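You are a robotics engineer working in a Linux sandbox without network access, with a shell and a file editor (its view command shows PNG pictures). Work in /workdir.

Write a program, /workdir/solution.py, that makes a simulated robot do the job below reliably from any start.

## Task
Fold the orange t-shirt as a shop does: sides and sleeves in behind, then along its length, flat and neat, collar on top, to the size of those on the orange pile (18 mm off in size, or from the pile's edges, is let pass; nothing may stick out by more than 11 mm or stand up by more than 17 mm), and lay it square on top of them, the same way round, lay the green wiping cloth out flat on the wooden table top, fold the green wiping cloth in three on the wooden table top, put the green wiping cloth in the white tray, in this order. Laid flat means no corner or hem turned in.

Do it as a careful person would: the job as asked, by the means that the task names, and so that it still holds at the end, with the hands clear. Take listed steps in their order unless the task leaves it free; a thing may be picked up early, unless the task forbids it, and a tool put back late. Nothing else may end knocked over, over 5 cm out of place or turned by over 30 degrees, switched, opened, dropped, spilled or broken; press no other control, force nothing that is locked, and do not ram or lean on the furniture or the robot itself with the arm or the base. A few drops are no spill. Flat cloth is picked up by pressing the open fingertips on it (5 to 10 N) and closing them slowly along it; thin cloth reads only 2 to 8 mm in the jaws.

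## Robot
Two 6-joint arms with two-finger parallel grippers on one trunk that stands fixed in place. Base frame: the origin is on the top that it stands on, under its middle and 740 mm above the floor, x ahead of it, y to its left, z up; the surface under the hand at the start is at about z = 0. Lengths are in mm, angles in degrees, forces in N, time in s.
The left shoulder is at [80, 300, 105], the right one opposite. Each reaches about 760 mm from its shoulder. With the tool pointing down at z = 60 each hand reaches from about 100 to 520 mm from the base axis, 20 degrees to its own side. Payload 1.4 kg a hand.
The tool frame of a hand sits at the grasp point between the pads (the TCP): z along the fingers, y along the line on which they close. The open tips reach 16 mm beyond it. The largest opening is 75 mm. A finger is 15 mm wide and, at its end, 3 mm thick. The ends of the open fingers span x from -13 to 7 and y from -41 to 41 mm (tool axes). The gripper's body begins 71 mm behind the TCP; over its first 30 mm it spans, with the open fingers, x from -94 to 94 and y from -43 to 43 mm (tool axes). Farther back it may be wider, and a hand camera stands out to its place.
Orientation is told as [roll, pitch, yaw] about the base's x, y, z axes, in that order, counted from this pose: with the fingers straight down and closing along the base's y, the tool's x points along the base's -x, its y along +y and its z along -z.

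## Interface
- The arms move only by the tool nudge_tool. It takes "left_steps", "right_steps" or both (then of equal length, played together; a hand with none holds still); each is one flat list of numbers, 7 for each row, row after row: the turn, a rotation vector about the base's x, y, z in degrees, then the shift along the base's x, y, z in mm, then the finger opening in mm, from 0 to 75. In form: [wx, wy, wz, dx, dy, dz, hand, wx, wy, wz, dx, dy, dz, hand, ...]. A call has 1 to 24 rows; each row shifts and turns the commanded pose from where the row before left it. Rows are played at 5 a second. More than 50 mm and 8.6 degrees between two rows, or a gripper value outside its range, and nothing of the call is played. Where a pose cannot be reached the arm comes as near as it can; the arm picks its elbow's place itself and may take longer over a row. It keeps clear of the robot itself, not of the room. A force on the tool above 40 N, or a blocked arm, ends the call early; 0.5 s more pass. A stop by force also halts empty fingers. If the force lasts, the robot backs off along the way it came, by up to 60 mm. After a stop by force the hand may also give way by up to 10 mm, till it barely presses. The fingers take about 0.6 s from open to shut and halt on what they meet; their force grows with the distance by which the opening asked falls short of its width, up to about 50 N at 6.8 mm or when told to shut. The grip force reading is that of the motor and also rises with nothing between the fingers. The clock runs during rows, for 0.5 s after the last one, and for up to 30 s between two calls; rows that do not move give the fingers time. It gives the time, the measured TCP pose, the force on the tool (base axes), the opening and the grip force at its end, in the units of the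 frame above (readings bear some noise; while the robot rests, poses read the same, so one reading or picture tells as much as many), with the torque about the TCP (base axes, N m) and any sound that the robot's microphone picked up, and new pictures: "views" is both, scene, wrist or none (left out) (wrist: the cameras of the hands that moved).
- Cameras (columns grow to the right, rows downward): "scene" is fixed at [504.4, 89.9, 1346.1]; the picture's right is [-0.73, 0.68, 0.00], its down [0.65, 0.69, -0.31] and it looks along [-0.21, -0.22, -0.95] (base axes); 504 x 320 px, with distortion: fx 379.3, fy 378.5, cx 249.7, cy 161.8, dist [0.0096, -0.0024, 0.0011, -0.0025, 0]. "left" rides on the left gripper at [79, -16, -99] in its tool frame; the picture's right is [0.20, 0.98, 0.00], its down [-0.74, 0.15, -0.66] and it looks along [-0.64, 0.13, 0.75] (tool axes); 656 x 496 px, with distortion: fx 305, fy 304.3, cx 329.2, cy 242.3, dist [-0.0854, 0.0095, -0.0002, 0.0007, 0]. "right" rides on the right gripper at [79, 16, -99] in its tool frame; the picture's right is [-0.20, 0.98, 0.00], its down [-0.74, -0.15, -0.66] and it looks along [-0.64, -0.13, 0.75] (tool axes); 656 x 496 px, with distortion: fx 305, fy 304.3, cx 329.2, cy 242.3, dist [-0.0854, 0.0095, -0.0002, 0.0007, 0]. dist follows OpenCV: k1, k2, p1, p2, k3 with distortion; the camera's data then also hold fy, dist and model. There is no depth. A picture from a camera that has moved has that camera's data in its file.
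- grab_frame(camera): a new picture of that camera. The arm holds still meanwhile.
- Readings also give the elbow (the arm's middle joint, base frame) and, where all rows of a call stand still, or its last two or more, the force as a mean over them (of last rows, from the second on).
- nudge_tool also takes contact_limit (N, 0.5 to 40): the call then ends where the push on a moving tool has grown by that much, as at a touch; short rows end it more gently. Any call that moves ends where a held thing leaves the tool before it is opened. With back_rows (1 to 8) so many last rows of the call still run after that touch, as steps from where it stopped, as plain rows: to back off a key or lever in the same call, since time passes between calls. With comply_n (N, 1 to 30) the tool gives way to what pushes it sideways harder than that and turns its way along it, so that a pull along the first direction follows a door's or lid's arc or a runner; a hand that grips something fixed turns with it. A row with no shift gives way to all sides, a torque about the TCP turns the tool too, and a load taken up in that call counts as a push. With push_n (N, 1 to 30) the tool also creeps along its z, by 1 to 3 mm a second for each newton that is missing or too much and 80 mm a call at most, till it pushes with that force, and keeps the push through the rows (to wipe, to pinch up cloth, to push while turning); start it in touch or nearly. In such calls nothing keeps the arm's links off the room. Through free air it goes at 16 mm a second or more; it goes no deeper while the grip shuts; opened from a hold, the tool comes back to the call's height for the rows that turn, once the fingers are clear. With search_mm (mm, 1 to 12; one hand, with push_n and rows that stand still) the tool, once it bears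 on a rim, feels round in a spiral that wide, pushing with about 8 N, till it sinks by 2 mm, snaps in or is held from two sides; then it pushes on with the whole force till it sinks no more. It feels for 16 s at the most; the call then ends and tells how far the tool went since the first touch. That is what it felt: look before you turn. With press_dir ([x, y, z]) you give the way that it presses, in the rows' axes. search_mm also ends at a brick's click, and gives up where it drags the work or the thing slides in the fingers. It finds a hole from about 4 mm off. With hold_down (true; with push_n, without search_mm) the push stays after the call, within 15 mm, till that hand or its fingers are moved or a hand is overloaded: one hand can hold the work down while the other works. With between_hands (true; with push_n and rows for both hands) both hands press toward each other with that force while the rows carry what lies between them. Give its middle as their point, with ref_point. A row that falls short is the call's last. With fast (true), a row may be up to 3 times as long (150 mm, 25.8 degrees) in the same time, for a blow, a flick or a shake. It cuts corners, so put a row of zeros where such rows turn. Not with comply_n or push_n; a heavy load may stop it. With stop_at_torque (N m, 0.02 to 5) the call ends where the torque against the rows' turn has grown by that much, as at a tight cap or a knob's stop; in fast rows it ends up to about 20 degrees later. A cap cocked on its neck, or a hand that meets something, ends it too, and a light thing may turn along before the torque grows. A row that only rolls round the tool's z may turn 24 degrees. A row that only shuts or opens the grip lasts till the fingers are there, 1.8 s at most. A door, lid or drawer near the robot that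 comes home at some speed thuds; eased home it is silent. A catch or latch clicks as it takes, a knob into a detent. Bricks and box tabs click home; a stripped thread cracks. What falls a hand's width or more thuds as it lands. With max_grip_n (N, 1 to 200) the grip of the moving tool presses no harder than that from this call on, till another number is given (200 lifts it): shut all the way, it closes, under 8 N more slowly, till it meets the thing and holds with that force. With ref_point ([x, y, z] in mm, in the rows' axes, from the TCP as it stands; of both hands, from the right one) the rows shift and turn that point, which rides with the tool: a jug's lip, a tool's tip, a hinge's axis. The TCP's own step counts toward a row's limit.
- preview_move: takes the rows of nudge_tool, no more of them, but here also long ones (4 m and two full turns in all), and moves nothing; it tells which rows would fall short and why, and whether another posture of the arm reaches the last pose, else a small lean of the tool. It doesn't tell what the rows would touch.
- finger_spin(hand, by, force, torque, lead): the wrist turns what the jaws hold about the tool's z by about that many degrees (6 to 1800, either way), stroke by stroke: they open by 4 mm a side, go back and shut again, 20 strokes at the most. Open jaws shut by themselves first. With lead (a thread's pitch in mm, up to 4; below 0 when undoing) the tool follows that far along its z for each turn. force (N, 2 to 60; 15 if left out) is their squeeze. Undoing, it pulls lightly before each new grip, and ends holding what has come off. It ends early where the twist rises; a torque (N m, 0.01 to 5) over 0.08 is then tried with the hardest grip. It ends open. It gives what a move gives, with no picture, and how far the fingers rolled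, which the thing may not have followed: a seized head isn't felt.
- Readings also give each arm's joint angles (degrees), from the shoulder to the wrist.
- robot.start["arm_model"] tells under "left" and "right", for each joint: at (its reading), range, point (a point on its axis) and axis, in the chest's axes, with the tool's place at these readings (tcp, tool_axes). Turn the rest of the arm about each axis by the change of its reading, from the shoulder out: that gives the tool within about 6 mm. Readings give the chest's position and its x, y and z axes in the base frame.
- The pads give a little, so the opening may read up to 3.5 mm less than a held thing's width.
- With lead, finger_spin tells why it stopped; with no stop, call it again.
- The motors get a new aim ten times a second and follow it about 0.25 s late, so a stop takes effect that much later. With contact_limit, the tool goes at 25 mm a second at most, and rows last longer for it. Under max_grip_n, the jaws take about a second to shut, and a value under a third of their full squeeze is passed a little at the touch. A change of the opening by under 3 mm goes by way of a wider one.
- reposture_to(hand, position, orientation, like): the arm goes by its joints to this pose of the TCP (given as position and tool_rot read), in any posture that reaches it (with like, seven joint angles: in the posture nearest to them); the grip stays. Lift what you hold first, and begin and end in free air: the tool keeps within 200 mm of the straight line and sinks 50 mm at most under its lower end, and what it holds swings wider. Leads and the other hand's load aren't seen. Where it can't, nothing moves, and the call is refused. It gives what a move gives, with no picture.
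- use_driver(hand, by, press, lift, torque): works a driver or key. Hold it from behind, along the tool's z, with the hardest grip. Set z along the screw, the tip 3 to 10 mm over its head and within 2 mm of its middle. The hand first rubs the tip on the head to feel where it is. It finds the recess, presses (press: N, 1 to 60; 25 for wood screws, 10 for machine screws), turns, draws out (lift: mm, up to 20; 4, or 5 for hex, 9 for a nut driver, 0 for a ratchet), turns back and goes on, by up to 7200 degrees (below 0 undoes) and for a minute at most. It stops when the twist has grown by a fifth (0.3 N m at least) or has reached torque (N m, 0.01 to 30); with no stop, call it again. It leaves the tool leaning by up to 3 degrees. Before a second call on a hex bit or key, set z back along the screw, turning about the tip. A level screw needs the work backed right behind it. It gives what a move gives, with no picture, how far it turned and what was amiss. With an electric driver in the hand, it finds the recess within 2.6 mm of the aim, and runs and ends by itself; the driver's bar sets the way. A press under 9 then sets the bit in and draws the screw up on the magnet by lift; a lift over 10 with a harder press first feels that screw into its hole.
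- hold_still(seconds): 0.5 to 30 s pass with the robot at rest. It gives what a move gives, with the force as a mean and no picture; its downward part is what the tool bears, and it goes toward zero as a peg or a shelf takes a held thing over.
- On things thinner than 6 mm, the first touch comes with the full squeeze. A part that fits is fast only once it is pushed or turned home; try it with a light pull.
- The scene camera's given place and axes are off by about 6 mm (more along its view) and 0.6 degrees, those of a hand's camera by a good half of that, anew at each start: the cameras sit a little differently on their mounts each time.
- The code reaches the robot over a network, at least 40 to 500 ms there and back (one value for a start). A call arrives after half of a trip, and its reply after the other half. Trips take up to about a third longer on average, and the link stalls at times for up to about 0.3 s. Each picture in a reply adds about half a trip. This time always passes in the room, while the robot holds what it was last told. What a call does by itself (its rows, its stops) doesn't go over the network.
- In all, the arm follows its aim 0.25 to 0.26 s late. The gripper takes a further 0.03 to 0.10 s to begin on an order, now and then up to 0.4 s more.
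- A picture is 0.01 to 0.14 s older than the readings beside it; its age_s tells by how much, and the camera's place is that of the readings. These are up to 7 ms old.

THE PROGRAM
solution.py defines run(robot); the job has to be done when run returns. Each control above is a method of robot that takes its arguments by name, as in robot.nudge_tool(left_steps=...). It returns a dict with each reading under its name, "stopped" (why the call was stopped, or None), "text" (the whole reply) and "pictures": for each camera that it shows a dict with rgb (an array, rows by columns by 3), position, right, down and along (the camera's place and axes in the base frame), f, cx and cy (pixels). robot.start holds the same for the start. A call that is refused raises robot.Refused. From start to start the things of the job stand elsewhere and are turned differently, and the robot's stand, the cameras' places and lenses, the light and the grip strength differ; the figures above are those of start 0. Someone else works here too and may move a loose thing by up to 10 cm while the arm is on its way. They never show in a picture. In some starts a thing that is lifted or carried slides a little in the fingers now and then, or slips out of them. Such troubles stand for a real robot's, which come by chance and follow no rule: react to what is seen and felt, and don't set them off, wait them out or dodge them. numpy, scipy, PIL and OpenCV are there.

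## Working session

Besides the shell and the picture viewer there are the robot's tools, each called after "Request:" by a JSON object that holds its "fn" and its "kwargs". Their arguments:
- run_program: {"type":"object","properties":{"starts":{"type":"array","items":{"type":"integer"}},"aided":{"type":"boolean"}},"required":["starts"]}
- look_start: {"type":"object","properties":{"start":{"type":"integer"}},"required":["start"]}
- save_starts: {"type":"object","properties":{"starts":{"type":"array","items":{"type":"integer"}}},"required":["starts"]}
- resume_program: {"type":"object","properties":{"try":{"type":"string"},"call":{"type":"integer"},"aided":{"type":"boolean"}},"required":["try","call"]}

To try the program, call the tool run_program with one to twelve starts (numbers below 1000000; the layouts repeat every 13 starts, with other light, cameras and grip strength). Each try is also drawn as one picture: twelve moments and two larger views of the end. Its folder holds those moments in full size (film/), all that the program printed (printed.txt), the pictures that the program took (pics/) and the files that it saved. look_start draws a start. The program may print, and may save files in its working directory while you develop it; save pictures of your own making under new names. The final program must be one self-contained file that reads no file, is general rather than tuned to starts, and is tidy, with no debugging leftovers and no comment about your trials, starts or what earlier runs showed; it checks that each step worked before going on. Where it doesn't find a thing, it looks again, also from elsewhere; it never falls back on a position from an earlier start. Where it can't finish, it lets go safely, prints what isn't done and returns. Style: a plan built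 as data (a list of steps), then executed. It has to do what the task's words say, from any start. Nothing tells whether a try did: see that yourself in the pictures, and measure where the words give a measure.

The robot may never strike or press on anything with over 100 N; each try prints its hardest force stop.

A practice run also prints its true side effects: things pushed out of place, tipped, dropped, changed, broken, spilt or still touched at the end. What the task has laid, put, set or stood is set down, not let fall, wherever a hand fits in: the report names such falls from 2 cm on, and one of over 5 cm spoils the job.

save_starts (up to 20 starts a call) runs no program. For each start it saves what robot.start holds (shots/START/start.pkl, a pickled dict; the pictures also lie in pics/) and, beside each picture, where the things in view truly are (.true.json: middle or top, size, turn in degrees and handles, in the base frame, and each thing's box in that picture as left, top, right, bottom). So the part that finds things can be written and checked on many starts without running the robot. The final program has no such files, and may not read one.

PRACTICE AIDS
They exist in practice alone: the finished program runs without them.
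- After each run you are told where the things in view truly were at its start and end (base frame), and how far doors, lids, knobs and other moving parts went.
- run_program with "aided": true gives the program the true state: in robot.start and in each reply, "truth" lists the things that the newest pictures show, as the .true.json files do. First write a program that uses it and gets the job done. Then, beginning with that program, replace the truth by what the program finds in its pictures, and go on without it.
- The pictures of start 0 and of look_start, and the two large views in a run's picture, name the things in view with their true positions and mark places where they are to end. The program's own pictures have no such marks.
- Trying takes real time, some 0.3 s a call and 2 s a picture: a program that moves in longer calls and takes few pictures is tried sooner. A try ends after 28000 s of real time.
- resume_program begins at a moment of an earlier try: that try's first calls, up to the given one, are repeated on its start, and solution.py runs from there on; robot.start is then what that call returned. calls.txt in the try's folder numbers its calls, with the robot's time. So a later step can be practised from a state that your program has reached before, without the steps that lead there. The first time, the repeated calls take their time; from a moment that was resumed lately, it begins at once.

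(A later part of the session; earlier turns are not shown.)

```bash
cd /workdir; ls; wc -l src/*.py; cat src/a_kin.py src/b_cam.py
```

```text
old
pics
runs
shots
solution.py
src
start0
tools
v
   162 src/a_kin.py
    61 src/b_cam.py
   197 src/c_rig.py
   257 src/d_see.py
    76 src/dev.py
    21 src/e10.py
    56 src/e2.py
    40 src/e3.py
    40 src/e4.py
    69 src/e5.py
    47 src/e6.py
    12 src/e7.py
    67 src/e8.py
    15 src/e9.py
   269 src/e_hand.py
   216 src/f_shirt.py
   304 src/g_green.py
    90 src/x1.py
   101 src/x2.py
  2100 total
import math

import cv2
import numpy as np
from scipy import ndimage, optimize, spatial
from scipy.spatial.transform import Rotation

SIDES = ("left", "right")
UP = np.array([0.0, 0.0, 1.0])


# ---------------------------------------------------------------- geometry

def unit(v):
    v = np.asarray(v, float)
    return v / max(np.linalg.norm(v), 1e-9)


def heading_of(v):
    return math.degrees(math.atan2(v[1], v[0]))


def along(heading):
    return np.array([math.cos(math.radians(heading)), math.sin(math.radians(heading))])


def wrap(angle, period=360.0):
    return (angle + period / 2) % period - period / 2


def at_height(xy, z):
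    return np.array([xy[0], xy[1], z], float)


def turn(axis, degrees):
    return Rotation.from_rotvec(unit(axis) * math.radians(degrees)).as_matrix()


def turn_between(a, b):
    """Rotation vector in degrees that takes the axes a to the axes b."""
    return Rotation.from_matrix(b @ a.T).as_rotvec(degrees=True)


FINGERS_DOWN = np.diag([-1.0, 1.0, -1.0])


def tool_axes(heading, lean=0.0, roll=0.0):
    """Fingers down, closing across `heading`; the tips lean toward it, and roll toward its left."""
    return turn(UP, heading) @ turn([1, 0, 0], roll) @ turn([0, 1, 0], -lean) @ FINGERS_DOWN


# -------------------------------------------------------------- kinematics

TIP = np.array([-3.0, 0.0, 16.0])


class Arm:
    """Closed-form model of one arm. Poses are those of the point between the fingertips."""

    JOINTS = (0, 1, 3, 4, 5, 6)
    STIFFNESS = np.array([80.0, 80.0, 80.0, 10.0, 10.0, 10.0])

    def __init__(self, side, start):
        model = start["arm_model"][side]
        points = np.array(model["point"]) + np.array(start["chest position"])
        axes = np.array(model["tool_axes"]).T
        self.mirror = np.diag([1.0, -1.0 if side == "left" else 1.0, 1.0])
        self.base = np.array([points[0][0], points[0][1], points[1][2]])
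        self.offset = np.linalg.norm(points[1][:2] - points[0][:2])
        self.upper = np.linalg.norm(points[3] - points[1])
        self.fore = np.linalg.norm(points[4] - points[3])
        fore = points[4] - points[3]
        self.crook = model["at"][1] + model["at"][3] - math.degrees(math.atan2(np.hypot(*fore[:2]), fore[2]))
        wrist = points[6] + axes[:, 2] * ((points[5] - points[6]) @ axes[:, 2])
        self.link = np.linalg.norm(wrist - points[4])
        tcp = np.array(model["tcp"]) + np.array(start["chest position"])
        self.hand = axes.T @ (tcp - wrist) * [1, 0, 1] + TIP
        self.limits = np.array([model["range"][j] for j in self.JOINTS], float)

    def frames(self, q):
        """Points on the six joint axes, the axes, the tip and the tool's axes."""
        a1, a2, a3, a4, a5, a6 = np.radians(q)
        out = np.array([math.cos(a1), math.sin(a1), 0.0])
        across = np.array([-math.sin(a1), math.cos(a1), 0.0])
        ray = lambda angle: math.sin(angle) * out + math.cos(angle) * UP
        shoulder = self.offset * out
        elbow = shoulder + self.upper * ray(a2)
        knuckle = elbow + self.fore * ray(a2 + a3 - math.radians(self.crook))
        wrist = knuckle + self.link * ray(a2 + a3 + a4)
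        z = math.sin(a5) * ray(a2 + a3 + a4) + math.cos(a5) * across
        hinge = ray(a2 + a3 + a4 + math.pi / 2)
        x = math.cos(a6) * hinge + math.sin(a6) * np.cross(z, hinge)
        m = self.mirror
        tool = np.column_stack([m @ x, np.cross(m @ z, m @ x), m @ z])
        points = np.array([0 * UP, shoulder, elbow, knuckle, wrist, wrist]) @ m + self.base
        axes = np.array([UP, across, across, across, hinge, z]) @ m * m[1, 1]
        return points, axes, points[4] + tool @ self.hand, tool

    def solve(self, tip, tool):
        """Joint angles for a pose, and the margin (degrees, or mm of stretch) that the first five joints have left."""
        m = self.mirror
        wrist = m @ (tip - tool @ self.hand - self.base)
        x, z = m @ tool[:, 0], m @ tool[:, 2]
        a1 = math.atan2(wrist[1], wrist[0])
        out = np.array([math.cos(a1), math.sin(a1), 0.0])
        across = np.array([-math.sin(a1), math.cos(a1), 0.0])
        pitch = math.atan2(z @ out, z[2]) % (2 * math.pi)
        a5 = math.acos(np.clip(z @ across, -1, 1))
        hinge = math.cos(pitch) * out - math.sin(pitch) * UP
        a6 = math.atan2(x @ np.cross(z, hinge), x @ hinge)
        r = wrist @ out - self.link * math.sin(pitch) - self.offset
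        h = wrist[2] - self.link * math.cos(pitch)
        span = math.hypot(r, h)
        bend = math.acos(np.clip((span ** 2 - self.upper ** 2 - self.fore ** 2) / (2 * self.upper * self.fore), -1, 1))
        a2 = math.atan2(r, h) - math.atan2(self.fore * math.sin(bend), self.upper + self.fore * math.cos(bend))
        a3 = bend + math.radians(self.crook)
        q = np.degrees([a1, a2, a3, pitch - a2 - a3, a5, a6])
        room = np.minimum(q - self.limits[:, 0], self.limits[:, 1] - q)
        return q, min(room[:5].min(), self.upper + self.fore - span)

    def jacobian(self, q):
        points, axes, tip, _ = self.frames(q)
        return np.vstack([np.cross(axes, tip - points).T / 1000, axes.T])

    def pushing(self, tip, tool, force):
        """The pose to command so that the soft joints, held at the given pose, push with `force`."""
        q, _ = self.solve(tip, tool)
        torque = self.jacobian(q)[:3].T @ force
        return self.frames(q + np.degrees(torque / self.STIFFNESS))[2:]

    def easy_lean(self, tip, heading, roll=0.0, least=0.0, most=90.0, margin=8.0):
        """The smallest lean from `least` on at which the pose is reached with a margin, else the best one."""
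        leans = np.arange(least, most + 0.1, 2.0)
        margins = np.array([self.solve(tip, tool_axes(heading, lean, roll))[1] for lean in leans])
        return leans[np.argmax(np.minimum(margins, margin))]

    def eased(self, tip, tool, margin=6.0):
        """The tool's axes, tilted away from the shoulder no more than the arm needs to get there."""
        course, best, most = self.outward(tip - tool @ self.hand), tool, -math.inf
        for tilt in np.arange(0, 91, 1.5):
            tilted = turn(at_height(along(course - 90), 0), tilt) @ tool
            if tilt and (tip - tilted @ self.hand - self.base)[:2] @ along(course) < 60:
                break
            room = self.solve(tip, tilted)[1]
            if room >= margin:
                return tilted
            if room > most:
                best, most = tilted, room
        return best

    def nearest(self, tip, tool, margin=2.5):
        """The pose itself if it is within reach, else one close to it that is."""
        tool = self.eased(tip, tool, margin)
        q, room = self.solve(tip, tool)
        low, high = self.limits[:, 0] + margin, self.limits[:, 1] - margin
        if room >= margin and low[5] <= q[5] <= high[5]:
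            return tip, tool
        low[2] = self.crook + 11
        return self.frames(np.clip(q, low, high))[2:]

    def outward(self, point):
        return heading_of(np.asarray(point)[:2] - self.base[:2])


# ----------------------------------------------------------------- cameras

class Camera:
    """One picture with the place and lens of the camera that took it."""

    def __init__(self, picture):
        self.rgb = np.ascontiguousarray(np.asarray(picture["rgb"], np.uint8))
        self.position = np.array(picture["position"], float)
        axes = np.column_stack([picture["right"], picture["down"], picture["along"]])
        self.axes = Rotation.from_matrix(axes).as_matrix()
        self.focal = np.array([picture["f"], picture.get("fy", picture["f"])], float)
        self.centre = np.array([picture["cx"], picture["cy"]], float)
        self.dist = np.array(picture.get("dist", np.zeros(5)), float)

    def project(self, points):
        """Pixels of base-frame points; far outside the picture for points out of view."""
        local = (np.asarray(points, float) - self.position) @ self.axes
        depth = local[..., 2]
        x, y = (local[..., k] / np.maximum(depth, 1.0) for k in (0, 1))
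        r2 = x * x + y * y
        k1, k2, p1, p2, k3 = self.dist
        gain = 1 + r2 * (k1 + r2 * (k2 + r2 * k3))
        bent = np.stack([x * gain + 2 * p1 * x * y + p2 * (r2 + 2 * x * x),
                         y * gain + p1 * (r2 + 2 * y * y) + 2 * p2 * x * y], -1)
        return np.where(((depth > 1) & (r2 < 4))[..., None], bent * self.focal + self.centre, -1e4)

    def rays(self, pixels):
        lens = np.array([[self.focal[0], 0, self.centre[0]], [0, self.focal[1], self.centre[1]], [0, 0, 1]])
        flat = cv2.undistortPoints(np.asarray(pixels, float).reshape(-1, 1, 2), lens, self.dist).reshape(-1, 2)
        return np.column_stack([flat, np.ones(len(flat))]) @ self.axes.T

    def on_level(self, pixels, z=0.0):
        rays = self.rays(pixels)
        return (self.position + rays * ((z - self.position[2]) / rays[:, 2:]))[:, :2]


class Grid:
    """A map of a level: the picture's top is far from the robot, its left is the robot's left."""

    def __init__(self, x_range, y_range, cell):
        self.top, self.left, self.cell = x_range[1], y_range[1], cell
        self.shape = (int((x_range[1] - x_range[0]) / cell), int((y_range[1] - y_range[0]) / cell))

    def to_base(self, cols_rows):
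        cols_rows = np.asarray(cols_rows, float)
        return np.stack([self.top - cols_rows[..., 1] * self.cell, self.left - cols_rows[..., 0] * self.cell], -1)

    def to_cells(self, xy):
        xy = np.asarray(xy, float)
        return np.stack([self.left - xy[..., 1], self.top - xy[..., 0]], -1) / self.cell

    def points(self):
        return self.to_base(np.stack(np.meshgrid(np.arange(self.shape[1]), np.arange(self.shape[0])), -1))

    def draw(self, camera, image, z=0.0, interpolation=cv2.INTER_LINEAR):
        """What `image` (aligned with the camera's picture) shows on the level z."""
        xy = self.points()
        pixels = camera.project(np.dstack([xy, np.full(self.shape, float(z))])).astype(np.float32)
        return cv2.remap(image, pixels[..., 0], pixels[..., 1], interpolation)
```

```bash
cd /workdir; cat src/c_rig.py
```

```text
# ------------------------------------------------------------------ motion

HULL = np.array([(x, y, z) for x in (-42, 16) for y in (-52, 0, 52) for z in (-71, -101)]
                + [(x, y, z) for x in (60, 96) for y in (-36, 0, 36) for z in (-82, -120)], float)


class Pose:
    def __init__(self, tip, tool, opening=None):
        self.tip, self.tool, self.opening = np.array(tip, float), np.array(tool, float), opening

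    @property
    def tcp(self):
        return self.tip - self.tool @ TIP

    def shifted(self, by, opening=None):
        return Pose(self.tip + by, self.tool, self.opening if opening is None else opening)

    def toward(self, other, share):
        spin = Rotation.from_rotvec(turn_between(self.tool, other.tool) * share, degrees=True).as_matrix()
        return Pose(self.tip + (other.tip - self.tip) * share, spin @ self.tool,
                    self.opening + (other.opening - self.opening) * share)


class Offsets:
    """How far the scene camera's map lies from each hand's readings, learnt from the hand cameras.

    A Gaussian process: both hands share the scene camera's error, and each adds its own.
    """

    MIDDLE = np.array([400.0, -200.0])

    def __init__(self):
        self.samples = []

    def add(self, side, xy, shift):
        self.samples.append((side, np.array(xy), np.array(shift)))

    def covariance(self, side_a, a, side_b, b):
        linear = 0.018 ** 2 * ((a - self.MIDDLE) @ (b - self.MIDDLE))
        own = 5 ** 2 + linear + 3 ** 2 * math.exp(-np.sum((a - b) ** 2) / (2 * 150 ** 2))
        return 12 ** 2 + linear + (side_a == side_b) * own

    def at(self, side, xy):
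        """The shift from reading to map there, and how unsure it is."""
        if not self.samples:
            return np.zeros(2), 18.0
        xy = np.array(xy[:2], float)
        known = np.array([[self.covariance(*a[:2], *b[:2]) for b in self.samples] for a in self.samples])
        link = np.array([self.covariance(side, xy, *a[:2]) for a in self.samples])
        weights = np.linalg.solve(known + 9 * np.eye(len(link)), link)
        doubt = max(self.covariance(side, xy, side, xy) - weights @ link, 0)
        return weights @ np.array([a[2] for a in self.samples]), math.sqrt(doubt + 25)

    def to_arm(self, side, xy):
        return np.array(xy[:2]) - self.at(side, xy)[0]


PARKED = {"left": 0.0, "right": -85.0}


class Rig:
    """Both arms: keeps the commanded poses and turns paths into rows."""

    def __init__(self, robot):
        self.robot, self.reply = robot, dict(robot.start)
        self.arms = {side: Arm(side, robot.start) for side in SIDES}
        self.aim = {side: self.read(side) for side in SIDES}
        self.adrift = set()
        self.offsets = Offsets()
        self.obstacles = {}

    def read(self, side):
        tool = Rotation.from_euler("xyz", self.reply[side + "_tool_rot"], degrees=True).as_matrix() @ FINGERS_DOWN
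        tip = np.array(self.reply[side + "_position"]) + tool @ TIP
        return Pose(tip, tool, float(np.clip(self.reply[side + "_grip_width"], 0, 75)))

    def rows_along(self, paths, speed, grip_speed):
        """One pose a row for each hand; the hands pass their waypoints together."""
        def between(starts, goals, shift, spin, opening):
            count = max(max(np.linalg.norm(goal.tcp - starts[side].tcp) / shift, abs(goal.opening - starts[side].opening) / opening,
                            np.linalg.norm(turn_between(starts[side].tool, goal.tool)) / spin, 1) for side, goal in goals.items())
            count = math.ceil(count - 1e-6)
            return [{side: starts[side].toward(goal, (n + 1) / count) for side, goal in goals.items()} for n in range(count)]

        last = {side: self.aim[side] for side in paths}
        rows = [last]
        for k in range(max(map(len, paths.values()))):
            goals = {side: path[min(k, len(path) - 1)] for side, path in paths.items()}
            goals = {side: Pose(goal.tip, goal.tool, last[side].opening if goal.opening is None else goal.opening)
                     for side, goal in goals.items()}
            for row in between(last, goals, min(speed / 5, 120), np.clip(speed / 25, 8, 20), grip_speed / 5):
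                reached = {side: Pose(*self.arms[side].nearest(pose.tip, pose.tool), pose.opening) for side, pose in row.items()}
                rows += between(rows[-1], reached, 145, 25, 80)
            last = goals
        return {side: [row[side] for row in rows[1:]] for side in paths}

    def move(self, paths, speed=200.0, grip_speed=150.0, **options):
        """Plays the waypoints of one hand or both. Tells why it stopped early, else None."""
        rows = self.rows_along(paths, speed, grip_speed)
        count = len(next(iter(rows.values())))
        for first in range(0, count, 24):
            steps = {}
            for side in rows:
                poses = [self.aim[side]] + rows[side][first:first + 24]
                steps[side + "_steps"] = [[*turn_between(a.tool, b.tool), *(b.tcp - a.tcp), min(max(b.opening, 0), 75)]
                                          for a, b in zip(poses, poses[1:])]
                self.aim[side] = poses[-1]
            table = np.vstack(list(steps.values()))
            extra = dict(options)
            if np.linalg.norm(table[:, :3], axis=1).max() > 8.5 or np.linalg.norm(table[:, 3:6], axis=1).max() > 49.5:
                extra["fast"] = True
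            self.reply = self.robot.nudge_tool(**{k: [float(v) for row in t for v in row] for k, t in steps.items()}, **extra)
            short = [line for line in self.reply["text"].splitlines() if "out of reach" in line]
            if self.reply["stopped"] or short:
                for side in rows:
                    here = self.read(side)
                    self.aim[side] = Pose(here.tip, here.tool, self.aim[side].opening)
                self.adrift |= set(rows)
                return self.reply["stopped"] or short[0]
        return None

    def pose(self, side, xy, z, heading=None, opening=None, lean=0.0, roll=0.0):
        """A pose with the fingers as steep as the arm allows, but leaning by at least `lean`."""
        arm, tip = self.arms[side], at_height(xy, z)
        heading = arm.outward(tip) if heading is None else heading
        return Pose(tip, tool_axes(heading, arm.easy_lean(tip, heading, roll, lean), roll), opening)

    def headroom(self, side, pose):
        """How far the gripper's body and camera are above the table and the obstacles, which are blocks with their heights."""
        hull = pose.tcp + HULL @ pose.tool.T
        xy, floor = hull[:, :2] + self.offsets.at(side, pose.tip)[0], np.zeros(len(hull))
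        for block, top in self.obstacles.items():
            gap = (np.abs(block.frame.local(xy)) - [block.length / 2, block.width / 2]).max(axis=1)
            floor = np.maximum(floor, top - 2.5 * np.maximum(gap - 6, 0))
        return (hull[:, 2] - floor).min()

    def tilted(self, side, xy, z, tool, opening=None):
        """A pose with the given axes, tilted as far as its reach demands and raised as far as obstacles do."""
        tip = at_height(xy, z)
        pose = Pose(tip, self.arms[side].eased(tip, tool), opening)
        return pose.shifted(max(14 - self.headroom(side, pose), 0) * UP)

    def contact(self, side, xy):
        """What the tip's height reads when it touches the table; the arm sags as it stretches."""
        return 2 + 6 * (np.linalg.norm(np.asarray(xy)[:2] - self.arms[side].base[:2]) / 600) ** 2

    def pressing(self, side, pose, newtons):
        return Pose(*self.arms[side].pushing(pose.tip, pose.tool, -newtons * UP), pose.opening)

    def by_joints(self, side, start, goal, count):
        """Waypoints from one pose to another, straight in the joints, which keeps them within reach."""
        arm = self.arms[side]
        q0, q1 = arm.solve(start.tip, start.tool)[0], arm.solve(goal.tip, goal.tool)[0]
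        return [Pose(*arm.frames(q0 + (q1 - q0) * (k + 1) / count)[2:], goal.opening) for k in range(count)]

    def travel(self, goals, **options):
        """Free moves from poses above the work to others."""
        count = 1
        for side, goal in goals.items():
            arm, start = self.arms[side], self.aim[side]
            swing = np.abs(arm.solve(goal.tip, goal.tool)[0] - arm.solve(start.tip, start.tool)[0]).max()
            count = max(count, math.ceil(np.linalg.norm(goal.tip - start.tip) / 80), math.ceil(swing / 16))
        paths = {side: self.by_joints(side, self.aim[side], goal, count) for side, goal in goals.items()}
        return self.move(paths, speed=600, grip_speed=400, **options)

    def park(self, headings=PARKED):
        """Draws the arms back from the table's middle, out of the scene camera's way."""
        goals = {side: self.pose(side, self.arms[side].base[:2] + 200 * along(heading), 200) for side, heading in headings.items()}
        goals = {side: goal for side, goal in goals.items() if np.linalg.norm(goal.tip - self.aim[side].tip) > 1}
        if goals:
            self.travel(goals)
        for side in self.adrift & set(goals):
            goal = goals[side]
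            joints = np.insert(self.arms[side].solve(goal.tip, goal.tool)[0], 2, 0.0)
            angles = Rotation.from_matrix(goal.tool @ FINGERS_DOWN).as_euler("xyz", degrees=True)
            self.reply = self.robot.reposture_to(hand=side, position=goal.tcp.tolist(), orientation=angles.tolist(),
                                                 like=joints.tolist())
            self.aim[side] = Pose(goal.tip, goal.tool, self.aim[side].opening)
            self.adrift.discard(side)

    def skeleton(self, side, pose):
        """Points along an arm's middle line, and on to its hand camera."""
        arm = self.arms[side]
        joints = arm.frames(arm.solve(pose.tip, pose.tool)[0])[0]
        chain = [*joints[1:5], pose.tip - 70 * pose.tool[:, 2], pose.tcp + pose.tool @ [70, 0, -100]]
        return np.vstack([np.linspace(a, b, 6) for a, b in zip(chain, chain[1:])])

    def look(self, name):
        picture = Picture(self.robot.grab_frame(camera=name)["pictures"][name])
        if name in SIDES:
            picture.hide_gripper(self.read(name))
        else:
            for side in SIDES:
                picture.hide_arm(self.skeleton(side, self.read(side)))
        return picture
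```

```bash
cd /workdir; cat src/d_see.py
```

```text
# ------------------------------------------------------------------ seeing

TABLE = Grid((-80, 820), (-820, 480), 2.0)
CLOTH_Z = 3.0
FINGER = [(x, y, z) for z, xs, ys in ((16, (4, -10), (0, 3)), (-55, (16, -42), (0, 26)), (-72, (16, -42), (0, 26)))
          for x in xs for y in ys]
GRIPPER_BODY = [(x, y, z) for x in (-40, 15) for y in (-52, 52) for z in (-72, -100)]


class Picture(Camera):
    """A camera's picture with its colours sorted: a score above zero means cloth of that colour."""

    def __init__(self, picture):
        super().__init__(picture)
        smooth = cv2.GaussianBlur(self.rgb.astype(np.float32), (0, 0), 0.6)
        logs = np.log(smooth + 6)
        self.bright = smooth.max(axis=2)
        self.red, self.yellow = logs[..., 0] - logs[..., 1], logs[..., 1] - logs[..., 2]
        warm = self.red[(self.bright > 70) & (self.yellow > 0.2) & (self.red > 0.05)]
        split = 0.38
        for _ in range(4):
            low, high = warm[warm < split], warm[warm >= split]
            if min(len(low), len(high)) > 500:
                split = float(np.clip((np.median(low) + np.median(high)) / 2, 0.32, 0.44))
        self.score = {"orange": np.minimum(self.red - split, self.yellow - 0.25), "green": -0.2 - self.red}
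        self.wood = (self.red > -0.2) & (self.red < split) & (self.yellow > 0.1) & (self.bright > 55)
        tone = np.median((self.red + self.yellow)[self.wood & (self.yellow > 0.22)]) if self.wood.any() else 0.5
        self.score["white"] = np.minimum(np.minimum(0.6 * tone - self.red - self.yellow, self.red + 0.2), self.bright / 80 - 1)
        self.hidden = np.zeros(self.wood.shape, np.uint8)

    def hide_gripper(self, pose):
        """Marks what the fingers and the gripper's body cover in a hand camera's picture."""
        parts = [[(x, sign * (pose.opening / 2 + y), z) for x, y, z in FINGER] for sign in (1, -1)] + [GRIPPER_BODY]
        for part in parts:
            pixels = self.project(pose.tcp + np.array(part) @ pose.tool.T)
            cv2.fillConvexPoly(self.hidden, cv2.convexHull(pixels[pixels[:, 0] > -5000].astype(np.int32)), 1)
        self.hidden = cv2.dilate(self.hidden, disc(14))

    def hide_arm(self, skeleton):
        radii = 55 * self.focal[0] / np.linalg.norm(skeleton - self.position, axis=1)
        for pixel, radius in zip(self.project(skeleton), radii):
            cv2.circle(self.hidden, (int(pixel[0]), int(pixel[1])), int(radius), 1, -1)

    def mapped(self, mask, level):
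        """A mask of the picture on the table map, without what the robot hides."""
        return TABLE.draw(self, (mask & (self.hidden == 0)).astype(np.uint8), level, cv2.INTER_NEAREST) > 0

    def patches(self, colour, level, least_area):
        """The areas of that colour on the table map, largest first."""
        mask = (TABLE.draw(self, self.score[colour], level) > 0).astype(np.uint8)
        labels, _ = ndimage.label(cv2.morphologyEx(mask, cv2.MORPH_OPEN, disc(1)))
        areas = np.bincount(labels.ravel())[1:] * TABLE.cell ** 2
        return [Patch(labels == k + 1, colour, level) for k in np.argsort(-areas) if areas[k] >= least_area]

    def edge_pixels(self, colour):
        """Pixels where cloth of that colour borders on bare wood."""
        cloth = cv2.morphologyEx((self.score[colour] > 0).astype(np.uint8), cv2.MORPH_OPEN, disc(2))
        wood = cv2.morphologyEx((self.wood & (cloth == 0)).astype(np.uint8), cv2.MORPH_OPEN, disc(2))
        dark = cv2.dilate((self.bright < 40).astype(np.uint8), disc(5))
        rim = (cloth > cv2.erode(cloth, disc(1))) & (cv2.dilate(wood, disc(3)) > 0) & (dark == 0) & (self.hidden == 0)
        rows, cols = np.nonzero(rim)
        return np.column_stack([cols, rows]).astype(float)


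def disc(radius):
    return cv2.getStructuringElement(cv2.MORPH_ELLIPSE, (2 * radius + 1, 2 * radius + 1))


class Patch:
    """A connected area on the table map."""

    pose = doubt = np.zeros(0)

    def __init__(self, mask, colour, level, grid=TABLE):
        self.mask, self.colour, self.level, self.grid = ndimage.binary_fill_holes(mask), colour, level, grid
        rows, cols = np.nonzero(self.mask)
        self.points = grid.to_base(np.column_stack([cols, rows]))
        self.area = len(rows) * grid.cell ** 2
        self.centre = self.points.mean(axis=0)
        inside = self.mask.astype(np.uint8)
        contour = max(cv2.findContours(inside, cv2.RETR_EXTERNAL, cv2.CHAIN_APPROX_NONE)[0], key=len)
        self.outline = grid.to_base(contour[:, 0])
        inner, outer = (cv2.distanceTransform(m, cv2.DIST_L2, cv2.DIST_MASK_PRECISE) for m in (inside, 1 - inside))
        self.field = cv2.GaussianBlur(np.where(self.mask, 0.5 - inner, outer - 0.5).astype(float), (0, 0), 1.0) * grid.cell

    def distance(self, xy, eye=None, pose=None):
        """How far points lie outside the patch; below zero inside."""
        cells = self.grid.to_cells(np.reshape(xy, (-1, 2)))
        return ndimage.map_coordinates(self.field, [cells[:, 1], cells[:, 0]], order=1, mode="nearest")


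class Frame:
    """A place and a heading on the table: u runs along the heading, v to its left."""

    def __init__(self, origin, heading):
        self.origin, self.heading = np.array(origin, float), wrap(heading)
        self.axes = np.array([along(heading), along(heading + 90)])

    def local(self, xy):
        return (np.asarray(xy) - self.origin) @ self.axes.T

    def place(self, u, v):
        return self.origin + np.array([u, v]) @ self.axes


def fit_line(points):
    """Offset and slope of v over u through the points, heeding outliers little."""
    u, v = np.asarray(points, float).T
    weights = np.ones(len(u))
    for _ in range(6):
        slope, offset = np.polyfit(u, v, 1, w=weights)
        weights = 1 / np.sqrt(1 + ((v - offset - slope * u) / 3) ** 2)
    return offset, slope


def box_frame(patch, heading):
    """The middle and axis of a roughly oblong patch, within 45 degrees of `heading`, its length and its width."""
    centre, _, angle = cv2.minAreaRect(patch.outline.astype(np.float32))
    frame = Frame(centre, heading + wrap(angle - heading, 90))
    for _ in range(2):
        local = frame.local(patch.outline)
        low, high = local[:, 0].min(), local[:, 0].max()
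        inset = min(35, (high - low) / 4)
        sides = local[(local[:, 0] > low + inset) & (local[:, 0] < high - inset)]
        left, right = fit_line(sides[sides[:, 1] > 0]), fit_line(sides[sides[:, 1] < 0])
        frame = Frame(frame.place((low + high) / 2, (left[0] + right[0]) / 2),
                      frame.heading + math.degrees((left[1] + right[1]) / 2))
    return frame, np.ptp(frame.local(patch.outline)[:, 0]), left[0] - right[0]


class Block:
    """An upright prism on the table whose outline is known and whose pose (x, y, heading) is sought."""

    doubt = np.array([25.0, 25.0, 8.0])

    def __init__(self, colour, half_outline, foot, level):
        half = np.array(half_outline, float)
        self.colour, self.foot, self.level = colour, foot, level
        self.shape, self.pose = np.vstack([half, half[::-1] * [1, -1]]), None
        self.length, self.width = np.ptp(self.shape, axis=0)

    @property
    def frame(self):
        return Frame(self.pose[:2], self.pose[2])

    def distance(self, xy, eye, pose):
        """How far points on the top's level lie outside the prism as it looks from the eye."""
        frame = Frame(pose[:2], pose[2])
        eye_xy = frame.local(eye[:2])
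        foot = eye_xy + (self.shape - eye_xy) * (eye[2] - self.level) / (eye[2] - self.foot)
        sides = spatial.ConvexHull(np.vstack([self.shape, foot])).equations
        return (frame.local(xy) @ sides[:, :2].T + sides[:, 2]).max(axis=1)

    def search(self, inside, outside, headings):
        """Takes the pose that best agrees with two masks of the table map; gives the share of it that was seen."""
        evidence = (inside.astype(np.float32) - outside)[::2, ::2]
        reach = int(np.linalg.norm(self.shape, axis=1).max() / (2 * TABLE.cell)) + 10
        best = -math.inf
        for heading in headings:
            cells = reach - (self.shape @ Frame((0, 0), heading).axes)[:, ::-1] / (2 * TABLE.cell)
            body = cv2.fillPoly(np.zeros((2 * reach + 1,) * 2, np.uint8), [np.round(cells).astype(np.int32)], 1)
            ring = cv2.dilate(body, disc(4)) - body
            votes = cv2.filter2D(evidence, -1, body - 0.5 * ring.astype(np.float32), borderType=cv2.BORDER_CONSTANT)
            row, col = np.unravel_index(np.argmax(votes), votes.shape)
            if votes[row, col] / body.sum() > best:
                best, self.pose = votes[row, col] / body.sum(), np.array([*TABLE.to_base([2 * col, 2 * row]), heading])
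        return best


class Sighting:
    """The edges of one colour in a picture, as rays from a camera whose pose is only roughly known.

    Its error is a shift and a turn about `pivot`. The shift takes a hand's readings to the map.
    """

    def __init__(self, picture, colour, pivot=None, shift=(0, 0), spread=0.0, sag=0.0):
        pixels = picture.edge_pixels(colour)
        self.rays = picture.rays(pixels) if len(pixels) else np.zeros((0, 3))
        self.position, self.spread, self.fit = picture.position, spread, 0.0
        self.pivot = picture.position if pivot is None else pivot
        self.error = np.array([*shift, -sag, 0, 0, 0], float)
        self.doubt = np.full(6, 1e-3) if pivot is None else np.array([spread, spread, 2.0, 0.7, 0.7, 2.0])

    @property
    def shift(self):
        return self.error[:2]

    def cast(self, level, error=None, chosen=slice(None)):
        """Where the rays meet a level, and the eye that they come from."""
        error = self.error if error is None else error
        spin = Rotation.from_rotvec(error[3:], degrees=True).as_matrix()
        eye, rays = self.pivot + error[:3] + spin @ (self.position - self.pivot), self.rays[chosen] @ spin.T
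        return (eye + rays * ((level - eye[2]) / np.minimum(rays[:, 2:], -0.05)))[:, :2], eye


def align(thing, sightings):
    """Fits sightings to a patch or a block; a block's pose is fitted with them. Sets each one's share that fits."""
    parts = []
    for sighting in sightings:
        points, eye = sighting.cast(thing.level)
        if len(points) >= 30:
            by_hand = sighting.spread > 0
            far = np.linalg.norm(points - sighting.pivot[:2], axis=1) * by_hand
            gate = 25 + 1.5 * sighting.spread + 0.1 * far
            chosen = np.nonzero((far < 260) & (np.abs(thing.distance(points, eye, thing.pose)) < gate))[0]
            if len(chosen) >= 30:
                chosen = chosen[::max(1, len(chosen) // 300)]
                parts.append((sighting, chosen, 1.5 + far[chosen] / 100 + 1.5 * (not by_hand)))
    if not parts:
        return

    def gaps(values, k):
        sighting, chosen, noise = parts[k]
        return thing.distance(*sighting.cast(thing.level, values[6 * k:6 * k + 6], chosen), values[6 * len(parts):]) / noise

    def misfit(values, reach):
        every = [gaps(values, k) for k in range(len(parts))]
        softened = [math.sqrt(40 / len(e)) * np.sign(e) * reach * np.sqrt(np.log1p((e / reach) ** 2)) for e in every]
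        return np.concatenate(softened + [(values - prior) / doubt])

    values = prior = np.concatenate([part[0].error for part in parts] + [thing.pose])
    doubt = np.concatenate([part[0].doubt for part in parts] + [thing.doubt])
    for reach in (8.0, 3.0, 1.5):
        values = optimize.least_squares(misfit, values, x_scale=doubt, max_nfev=20, args=(reach,)).x
    for k, (sighting, _, _) in enumerate(parts):
        sighting.error, sighting.fit = values[6 * k:6 * k + 6], float(np.mean(np.abs(gaps(values, k)) < 2))
    thing.pose = values[6 * len(parts):]


def shirt_frame(patch):
    """The mirror axis of a spread shirt, from the top of its shoulders toward its hem, and its misfit."""
    outline = patch.outline[::3]

    def misfit(v):
        frame = Frame(patch.centre + v[1] * along(v[0] + 90), v[0])
        return patch.distance(frame.origin + (frame.local(outline) * [1, -1]) @ frame.axes)

    start = min(np.arange(0, 180, 3.0), key=lambda heading: np.abs(misfit([heading, 0])).mean())
    fit = optimize.least_squares(misfit, [start, 0.0], loss="soft_l1", f_scale=3).x
    frame = Frame(patch.centre + fit[1] * along(fit[0] + 90), fit[0])
    local = frame.local(patch.outline)
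    if local[np.argmax(np.abs(local[:, 1])), 0] > 0:
        frame = Frame(frame.origin, frame.heading + 180)
    top = frame.local(patch.outline)[:, 0].min()
    return Frame(frame.place(top, 0), frame.heading), float(np.abs(misfit(fit)).mean())


def cuff_of(patch, frame, sign):
    """The outer tip and the lower corner of the sleeve on the side `sign` of the frame."""
    local = frame.local(patch.outline) * [1, sign]
    length = local[:, 0].max()
    body = np.median(local[(local[:, 0] > 0.6 * length) & (local[:, 0] < 0.9 * length) & (local[:, 1] > 0), 1])
    sleeve = local[local[:, 1] > body + 20]
    tip, corner = sleeve[np.argmax(sleeve[:, 1])], sleeve[np.argmax(sleeve @ [1, 0.4])]
    return frame.place(*(tip * [1, sign])), frame.place(*(corner * [1, sign]))
```

```bash
cd /workdir; cat src/e_hand.py
```

```text
# ---------------------------------------------------------------- handling

HOVER = 42.0
HELD = 0.6
HANDED = {"left": 1, "right": -1}


class Setback(Exception):
    """A step did not work out; it may be tried again."""


def check(condition, otherwise):
    if not condition:
        raise Setback(otherwise)


def ease(t):
    return (1 - math.cos(math.pi * t)) / 2


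def on_edge(xy, normal):
    """Finds the edge that faces `normal` near a point."""
    frame = Frame(xy, normal)

    def locate(points):
        local = frame.local(points)
        near = local[(np.abs(local[:, 1]) < 14) & (np.abs(local[:, 0]) < 30), 0]
        return frame.place(np.median(near), 0) if len(near) >= 5 else None
    return locate


def by_corner(xy, normal, toward, back):
    """Finds the point of that edge that lies `back` short of the corner in the direction `toward`."""
    def locate(points):
        edge = on_edge(xy - 12 * along(toward), normal)(points)
        if edge is None:
            return None
        end = on_edge(edge - 24 * along(normal) + (back + 12) * along(toward), toward)(points)
        return edge + (12 if end is None else (end - edge) @ along(toward) - back) * along(toward)
    return locate


def at_tip(xy, normal, inset):
    """Finds the point `inset` inside the outermost one toward `normal` near a point."""
    def locate(points):
        near = points[np.linalg.norm(points - xy, axis=1) < 42]
        reach = near @ along(normal)
        return near[reach > reach.max() - 2].mean(axis=0) - inset * along(normal) if len(near) >= 12 else None
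    return locate


class Grip:
    """A pinch: the inner finger rests `bite` inside an edge point, and the outer one comes to it from `outside` that point."""

    def __init__(self, edge, normal, bite, heading, locate=None, lean=None, outside=8.0):
        self.edge, self.normal, self.bite, self.heading = np.array(edge), normal, bite, heading
        self.locate, self.lean, self.outside = locate or on_edge(edge, normal), lean, outside
        self.pose = self.shift = None

    @property
    def span(self):
        return min((self.bite + self.outside) / abs(along(self.heading + 90) @ along(self.normal)), 74)

    @property
    def jaws(self):
        """Where the jaws meet, on the map."""
        return self.edge - self.bite * along(self.normal)


def side_of(patch, frame, u, sign):
    """How far the patch reaches from the frame's axis at u, on the side `sign`."""
    local = frame.local(patch.outline)
    return (local[np.abs(local[:, 0] - u) < 8, 1] * sign).max(initial=0)


def side_grips(patch, frame, way, bite, back, skews=(0, 0)):
    """A grip for each hand on the two side edges, `back` short of the far end (way +1) or of the near end (way -1)."""
    u, grips = way * ((frame.local(patch.outline)[:, 0] * way).max() - back), {}
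    for (side, sign), skew in zip(HANDED.items(), skews):
        normal = frame.heading + 90 * sign
        edge = frame.place(u, sign * side_of(patch, frame, u - 16 * way, sign))
        grips[side] = Grip(edge, normal, bite, frame.heading + skew, by_corner(edge, normal, frame.heading + 90 - 90 * way, back))
    return grips


def sight(rig, side, colour):
    tip = rig.read(side).tip
    return Sighting(rig.look(side), colour, tip, *rig.offsets.at(side, tip), 0.6 * rig.contact(side, tip))


def learn(rig, side, sighting):
    log("reg", side, sighting.pivot, "pred", rig.offsets.at(side, sighting.pivot)[0], sighting.error, round(sighting.fit, 2))  #dev
    if sighting.fit > 0.6:
        rig.offsets.add(side, sighting.pivot[:2] + sighting.shift, sighting.shift)


def carry(rig, paths, **options):
    """Moves hands that hold cloth."""
    stop = rig.move(paths, **options)
    show(rig, "carry", paths)  #dev
    check(stop is None, stop)


def settle(rig, goals, speed=80.0):
    """Corrects the hands once for what their readings lag behind the goals."""
    lag = {side: np.clip(rig.read(side).tip - goal.tip, -15, 15) * [1, 1, 0] for side, goal in goals.items()}
    if max(np.linalg.norm(v) for v in lag.values()) > 3:
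        carry(rig, {side: [rig.aim[side].shifted(-lag[side])] for side in goals}, speed=speed)


def pinching_tool(arm, grip):
    """The tool's axes for a grip: within reach, and with the outer finger no higher than the inner one."""
    if grip.lean is not None:
        return tool_axes(grip.heading, grip.lean)
    low, high = (at_height(grip.jaws - grip.shift, z) for z in (5, HOVER + 15))
    tool = arm.eased(high, arm.eased(low, tool_axes(grip.heading)))
    if tool[2, 1] * np.sign(tool[:2, 1] @ along(grip.normal)) < 0.03:
        return tool
    return tool_axes(grip.heading, max(arm.easy_lean(tip, grip.heading, most=44) for tip in (low, high)))


def pinch(rig, patch, grips, force=5.0, sure=True):
    """Takes hold of a cloth with one hand or both; a hand that shuts on nothing tries again with a larger bite."""
    for _ in range(3):
        close_on(rig, patch, grips, force, sure)
        grips = {side: grip for side, grip in grips.items() if rig.read(side).opening < HELD}
        if not grips:
            return
        log("MISS", list(grips))  #dev
        let_go(rig, {side: grip.normal for side, grip in grips.items()}, 22, 8)
        for grip in grips.values():
            grip.bite += 5
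    raise Setback("the fingers shut on nothing")


def close_on(rig, patch, grips, force, sure):
    """Looks at each grip's place from close by, presses and shuts the fingers there, and leaves that pose in the grip."""
    for side, grip in grips.items():
        grip.shift = rig.offsets.at(side, grip.jaws)[0]
    tools = {side: pinching_tool(rig.arms[side], grip) for side, grip in grips.items()}

    def pose(side, shut, height=0.0):
        grip, tool = grips[side], tools[side]
        outer = tool[:, 1] * np.sign(tool[:2, 1] @ along(grip.normal))
        opening = 0 if shut else grip.span
        xy = grip.jaws - grip.shift + opening * unit(outer[:2])
        return Pose(at_height(xy, rig.contact(side, xy) + height) - outer * opening / 2, tool, opening)

    stop = rig.travel({side: pose(side, False, HOVER) for side in grips})
    show(rig, "above", grips)  #dev
    check(stop is None, stop)
    for side, grip in grips.items():
        sighting = sight(rig, side, patch.colour)
        align(patch, [sighting])
        if sure:
            learn(rig, side, sighting)
        edge = grip.locate(sighting.cast(patch.level)[0])
        log("edge", side, grip.edge, edge, "head", round(grip.heading), "lean", grip.lean, "normal", round(grip.normal))  #dev
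        check(edge is not None or sighting.fit > 0.6 or not sure, "the cloth is not where it was seen")
        grip.edge, grip.shift = grip.edge if edge is None else edge, sighting.shift
    rig.move({side: [pose(side, False, 26), pose(side, False, 14)] for side in grips})
    lag = {side: np.clip(rig.read(side).tip - rig.aim[side].tip, -12, 12) * [1, 1, 0] for side in grips}
    rig.move({side: [pose(side, False).shifted(-lag[side]), rig.pressing(side, pose(side, False).shifted(-lag[side]), 0.8 * force)]
              for side in grips})
    show(rig, "press", grips); [wrist(rig, s, "press") for s in grips]  #dev
    rig.move({side: [rig.pressing(side, pose(side, True).shifted(-lag[side]), force)] for side in grips}, grip_speed=35, speed=60)
    show(rig, "shut", grips); [wrist(rig, s, "shut") for s in grips]  #dev
    for side, grip in grips.items():
        grip.pose = pose(side, True)
    rig.move({side: [grip.pose.shifted(8 * UP)] for side, grip in grips.items()})
    show(rig, "held", grips)  #dev


def let_go(rig, ways, opening=22.0, slide=30.0):
    """Opens each hand and draws it away from the cloth, first level toward the heading given, then up."""
    def path(side):
        start, way = rig.aim[side], at_height(along(ways[side]), 0)
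        rise = abs(start.tool[2, 1]) * opening / 2
        return [start.shifted(way + rise * UP, opening), start.shifted(slide * way + (rise + 2) * UP, opening),
                start.shifted((slide + 6) * way + 55 * UP, opening)]

    if rig.move({side: path(side) for side in ways}, grip_speed=60, speed=120):
        rig.move({side: path(side) for side in ways}, grip_speed=60, speed=120)
    show(rig, "free", ways)  #dev


def put_down(rig):
    """Lowers whatever the hands hold to the table and lets go."""
    holding = [side for side in SIDES if rig.aim[side].opening < 5 and rig.read(side).opening > HELD]
    if holding:
        rig.move({side: [rig.tilted(side, rig.aim[side].tip[:2], 20, rig.aim[side].tool)] for side in holding})
        let_go(rig, {side: 90 * HANDED[side] for side in holding})
    low = [side for side in SIDES if rig.aim[side].tip[2] < 60]
    if low:
        rig.move({side: [rig.aim[side].shifted((65 - rig.aim[side].tip[2]) * UP, 22)] for side in low})


def slide(rig, side, start, end, spin=0.0, thickness=0.0):
    """Presses the shut fingertips on a cloth and draws it over the table."""
    start, end = rig.offsets.to_arm(side, start), rig.offsets.to_arm(side, end)
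    end, heading = end + 11 * unit(end - start), rig.arms[side].outward(start)
    poses = [rig.pose(side, xy, rig.contact(side, xy) + thickness, heading + t * spin, 0)
             for t in np.linspace(0, 1, 6) for xy in [start + (end - start) * t]]
    rig.travel({side: poses[0].shifted(50 * UP)})
    rig.move({side: [poses[0]] + [rig.pressing(side, pose, 5.0) for pose in poses] + [poses[-1].shifted(50 * UP)]}, speed=120)


def held_tool(side, heading, spin=0.0, tilt=0.0):
    """A hand on a side edge, turned about the upright by `spin` and leaning outward by `tilt`."""
    return turn(at_height(along(heading), 0), -HANDED[side] * tilt) @ tool_axes(heading + spin)


class Berth:
    """Where a folded cloth is to be laid: on a block, at the height `top`, with the hands' spin and tilt there."""

    def __init__(self, block, top, thickness, spins, tilts, aside=0.0):
        self.block, self.top, self.thickness, self.spins, self.tilts = block, top, thickness, spins, tilts
        self.aside, self.shifts = aside, {}

    def pose(self, rig, side, u, v, z, opening=0):
        xy = self.block.frame.place(u, v + self.aside)
        xy = xy - self.shifts.get(side, rig.offsets.at(side, xy)[0])
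        tool = held_tool(side, self.block.frame.heading, self.spins[side], self.tilts[side])
        return rig.tilted(side, xy, self.top + z + rig.contact(side, xy), tool, opening)

    def survey(self, rig, u, v):
        """Each hand looks at the block from just above the place where it will let go."""
        goals = {side: self.pose(rig, side, u, sign * v, self.thickness + 45, 70) for side, sign in HANDED.items()}
        rig.travel({side: rig.tilted(side, goal.tip[:2] + [-20, -40], goal.tip[2] + 60, goal.tool, 70) for side, goal in goals.items()})
        stop = rig.travel(goals)
        show(rig, "survey")  #dev
        check(stop is None, stop)
        sightings = {side: sight(rig, side, self.block.colour) for side in SIDES}
        align(self.block, list(sightings.values()))
        log("block", self.block.pose, [t for t in rig.reply.get("truth", []) if t["name"].startswith(("folded", "white"))][:1])  #dev
        for side, sighting in sightings.items():
            learn(rig, side, sighting)
            self.shifts[side] = sighting.shift
        rig.travel({side: rig.pose(side, xy, 170) for side, xy in (("left", (420, 30)), ("right", (400, -220)))})


def hand_over(rig, grips, frame, length, berth, overhang, dip, drop):
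    """Lifts a folded cloth by its far fold till it hangs, and lays it on the berth from the near edge on."""
    local = {side: frame.local(grip.jaws) * [1, 1.03] for side, grip in grips.items()}
    hang = length / 2 + np.mean([at[0] for at in local.values()])
    log("jaws", local, "hang", round(hang))  #dev

    def lifted(side, share, z):
        grip = grips[side]
        spin = wrap(grip.heading - frame.heading)
        tool = held_tool(side, frame.heading, spin + (berth.spins[side] - spin) * share, berth.tilts[side] * share)
        return rig.tilted(side, grip.pose.tip[:2] - 0.6 * hang * share ** 2 * along(frame.heading), z, tool, 0)

    def laid(side, u, z):
        return berth.pose(rig, side, local[side][0] - hang + u, local[side][1], z)

    high = berth.top + hang + 45
    carry(rig, {side: [lifted(side, share, 15 + share * hang) for share in (0.25, 0.5, 0.75, 1)] + [lifted(side, 1, high)]
                for side in grips}, speed=170)
    snap(rig, "hang"); [wrist(rig, s, "hang") for s in grips]  #dev
    rig.obstacles[berth.block] = berth.top + berth.thickness
    carry(rig, {side: [laid(side, -overhang, hang + 40)] for side in grips}, speed=200)
    path = [(4 - overhang, hang - dip), (15, hang - dip - 10)]
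    path += [tuple(p) for p in np.linspace(path[-1], (hang - dip - 5, drop + 4), 6)[1:]] + [(hang, drop)]
    carry(rig, {side: [laid(side, u, z) for u, z in path] for side in grips}, speed=130)
    settle(rig, {side: laid(side, hang, drop) for side in grips})
    snap(rig, "laid", z=berth.top); [wrist(rig, s, "laid") for s in grips]  #dev
```

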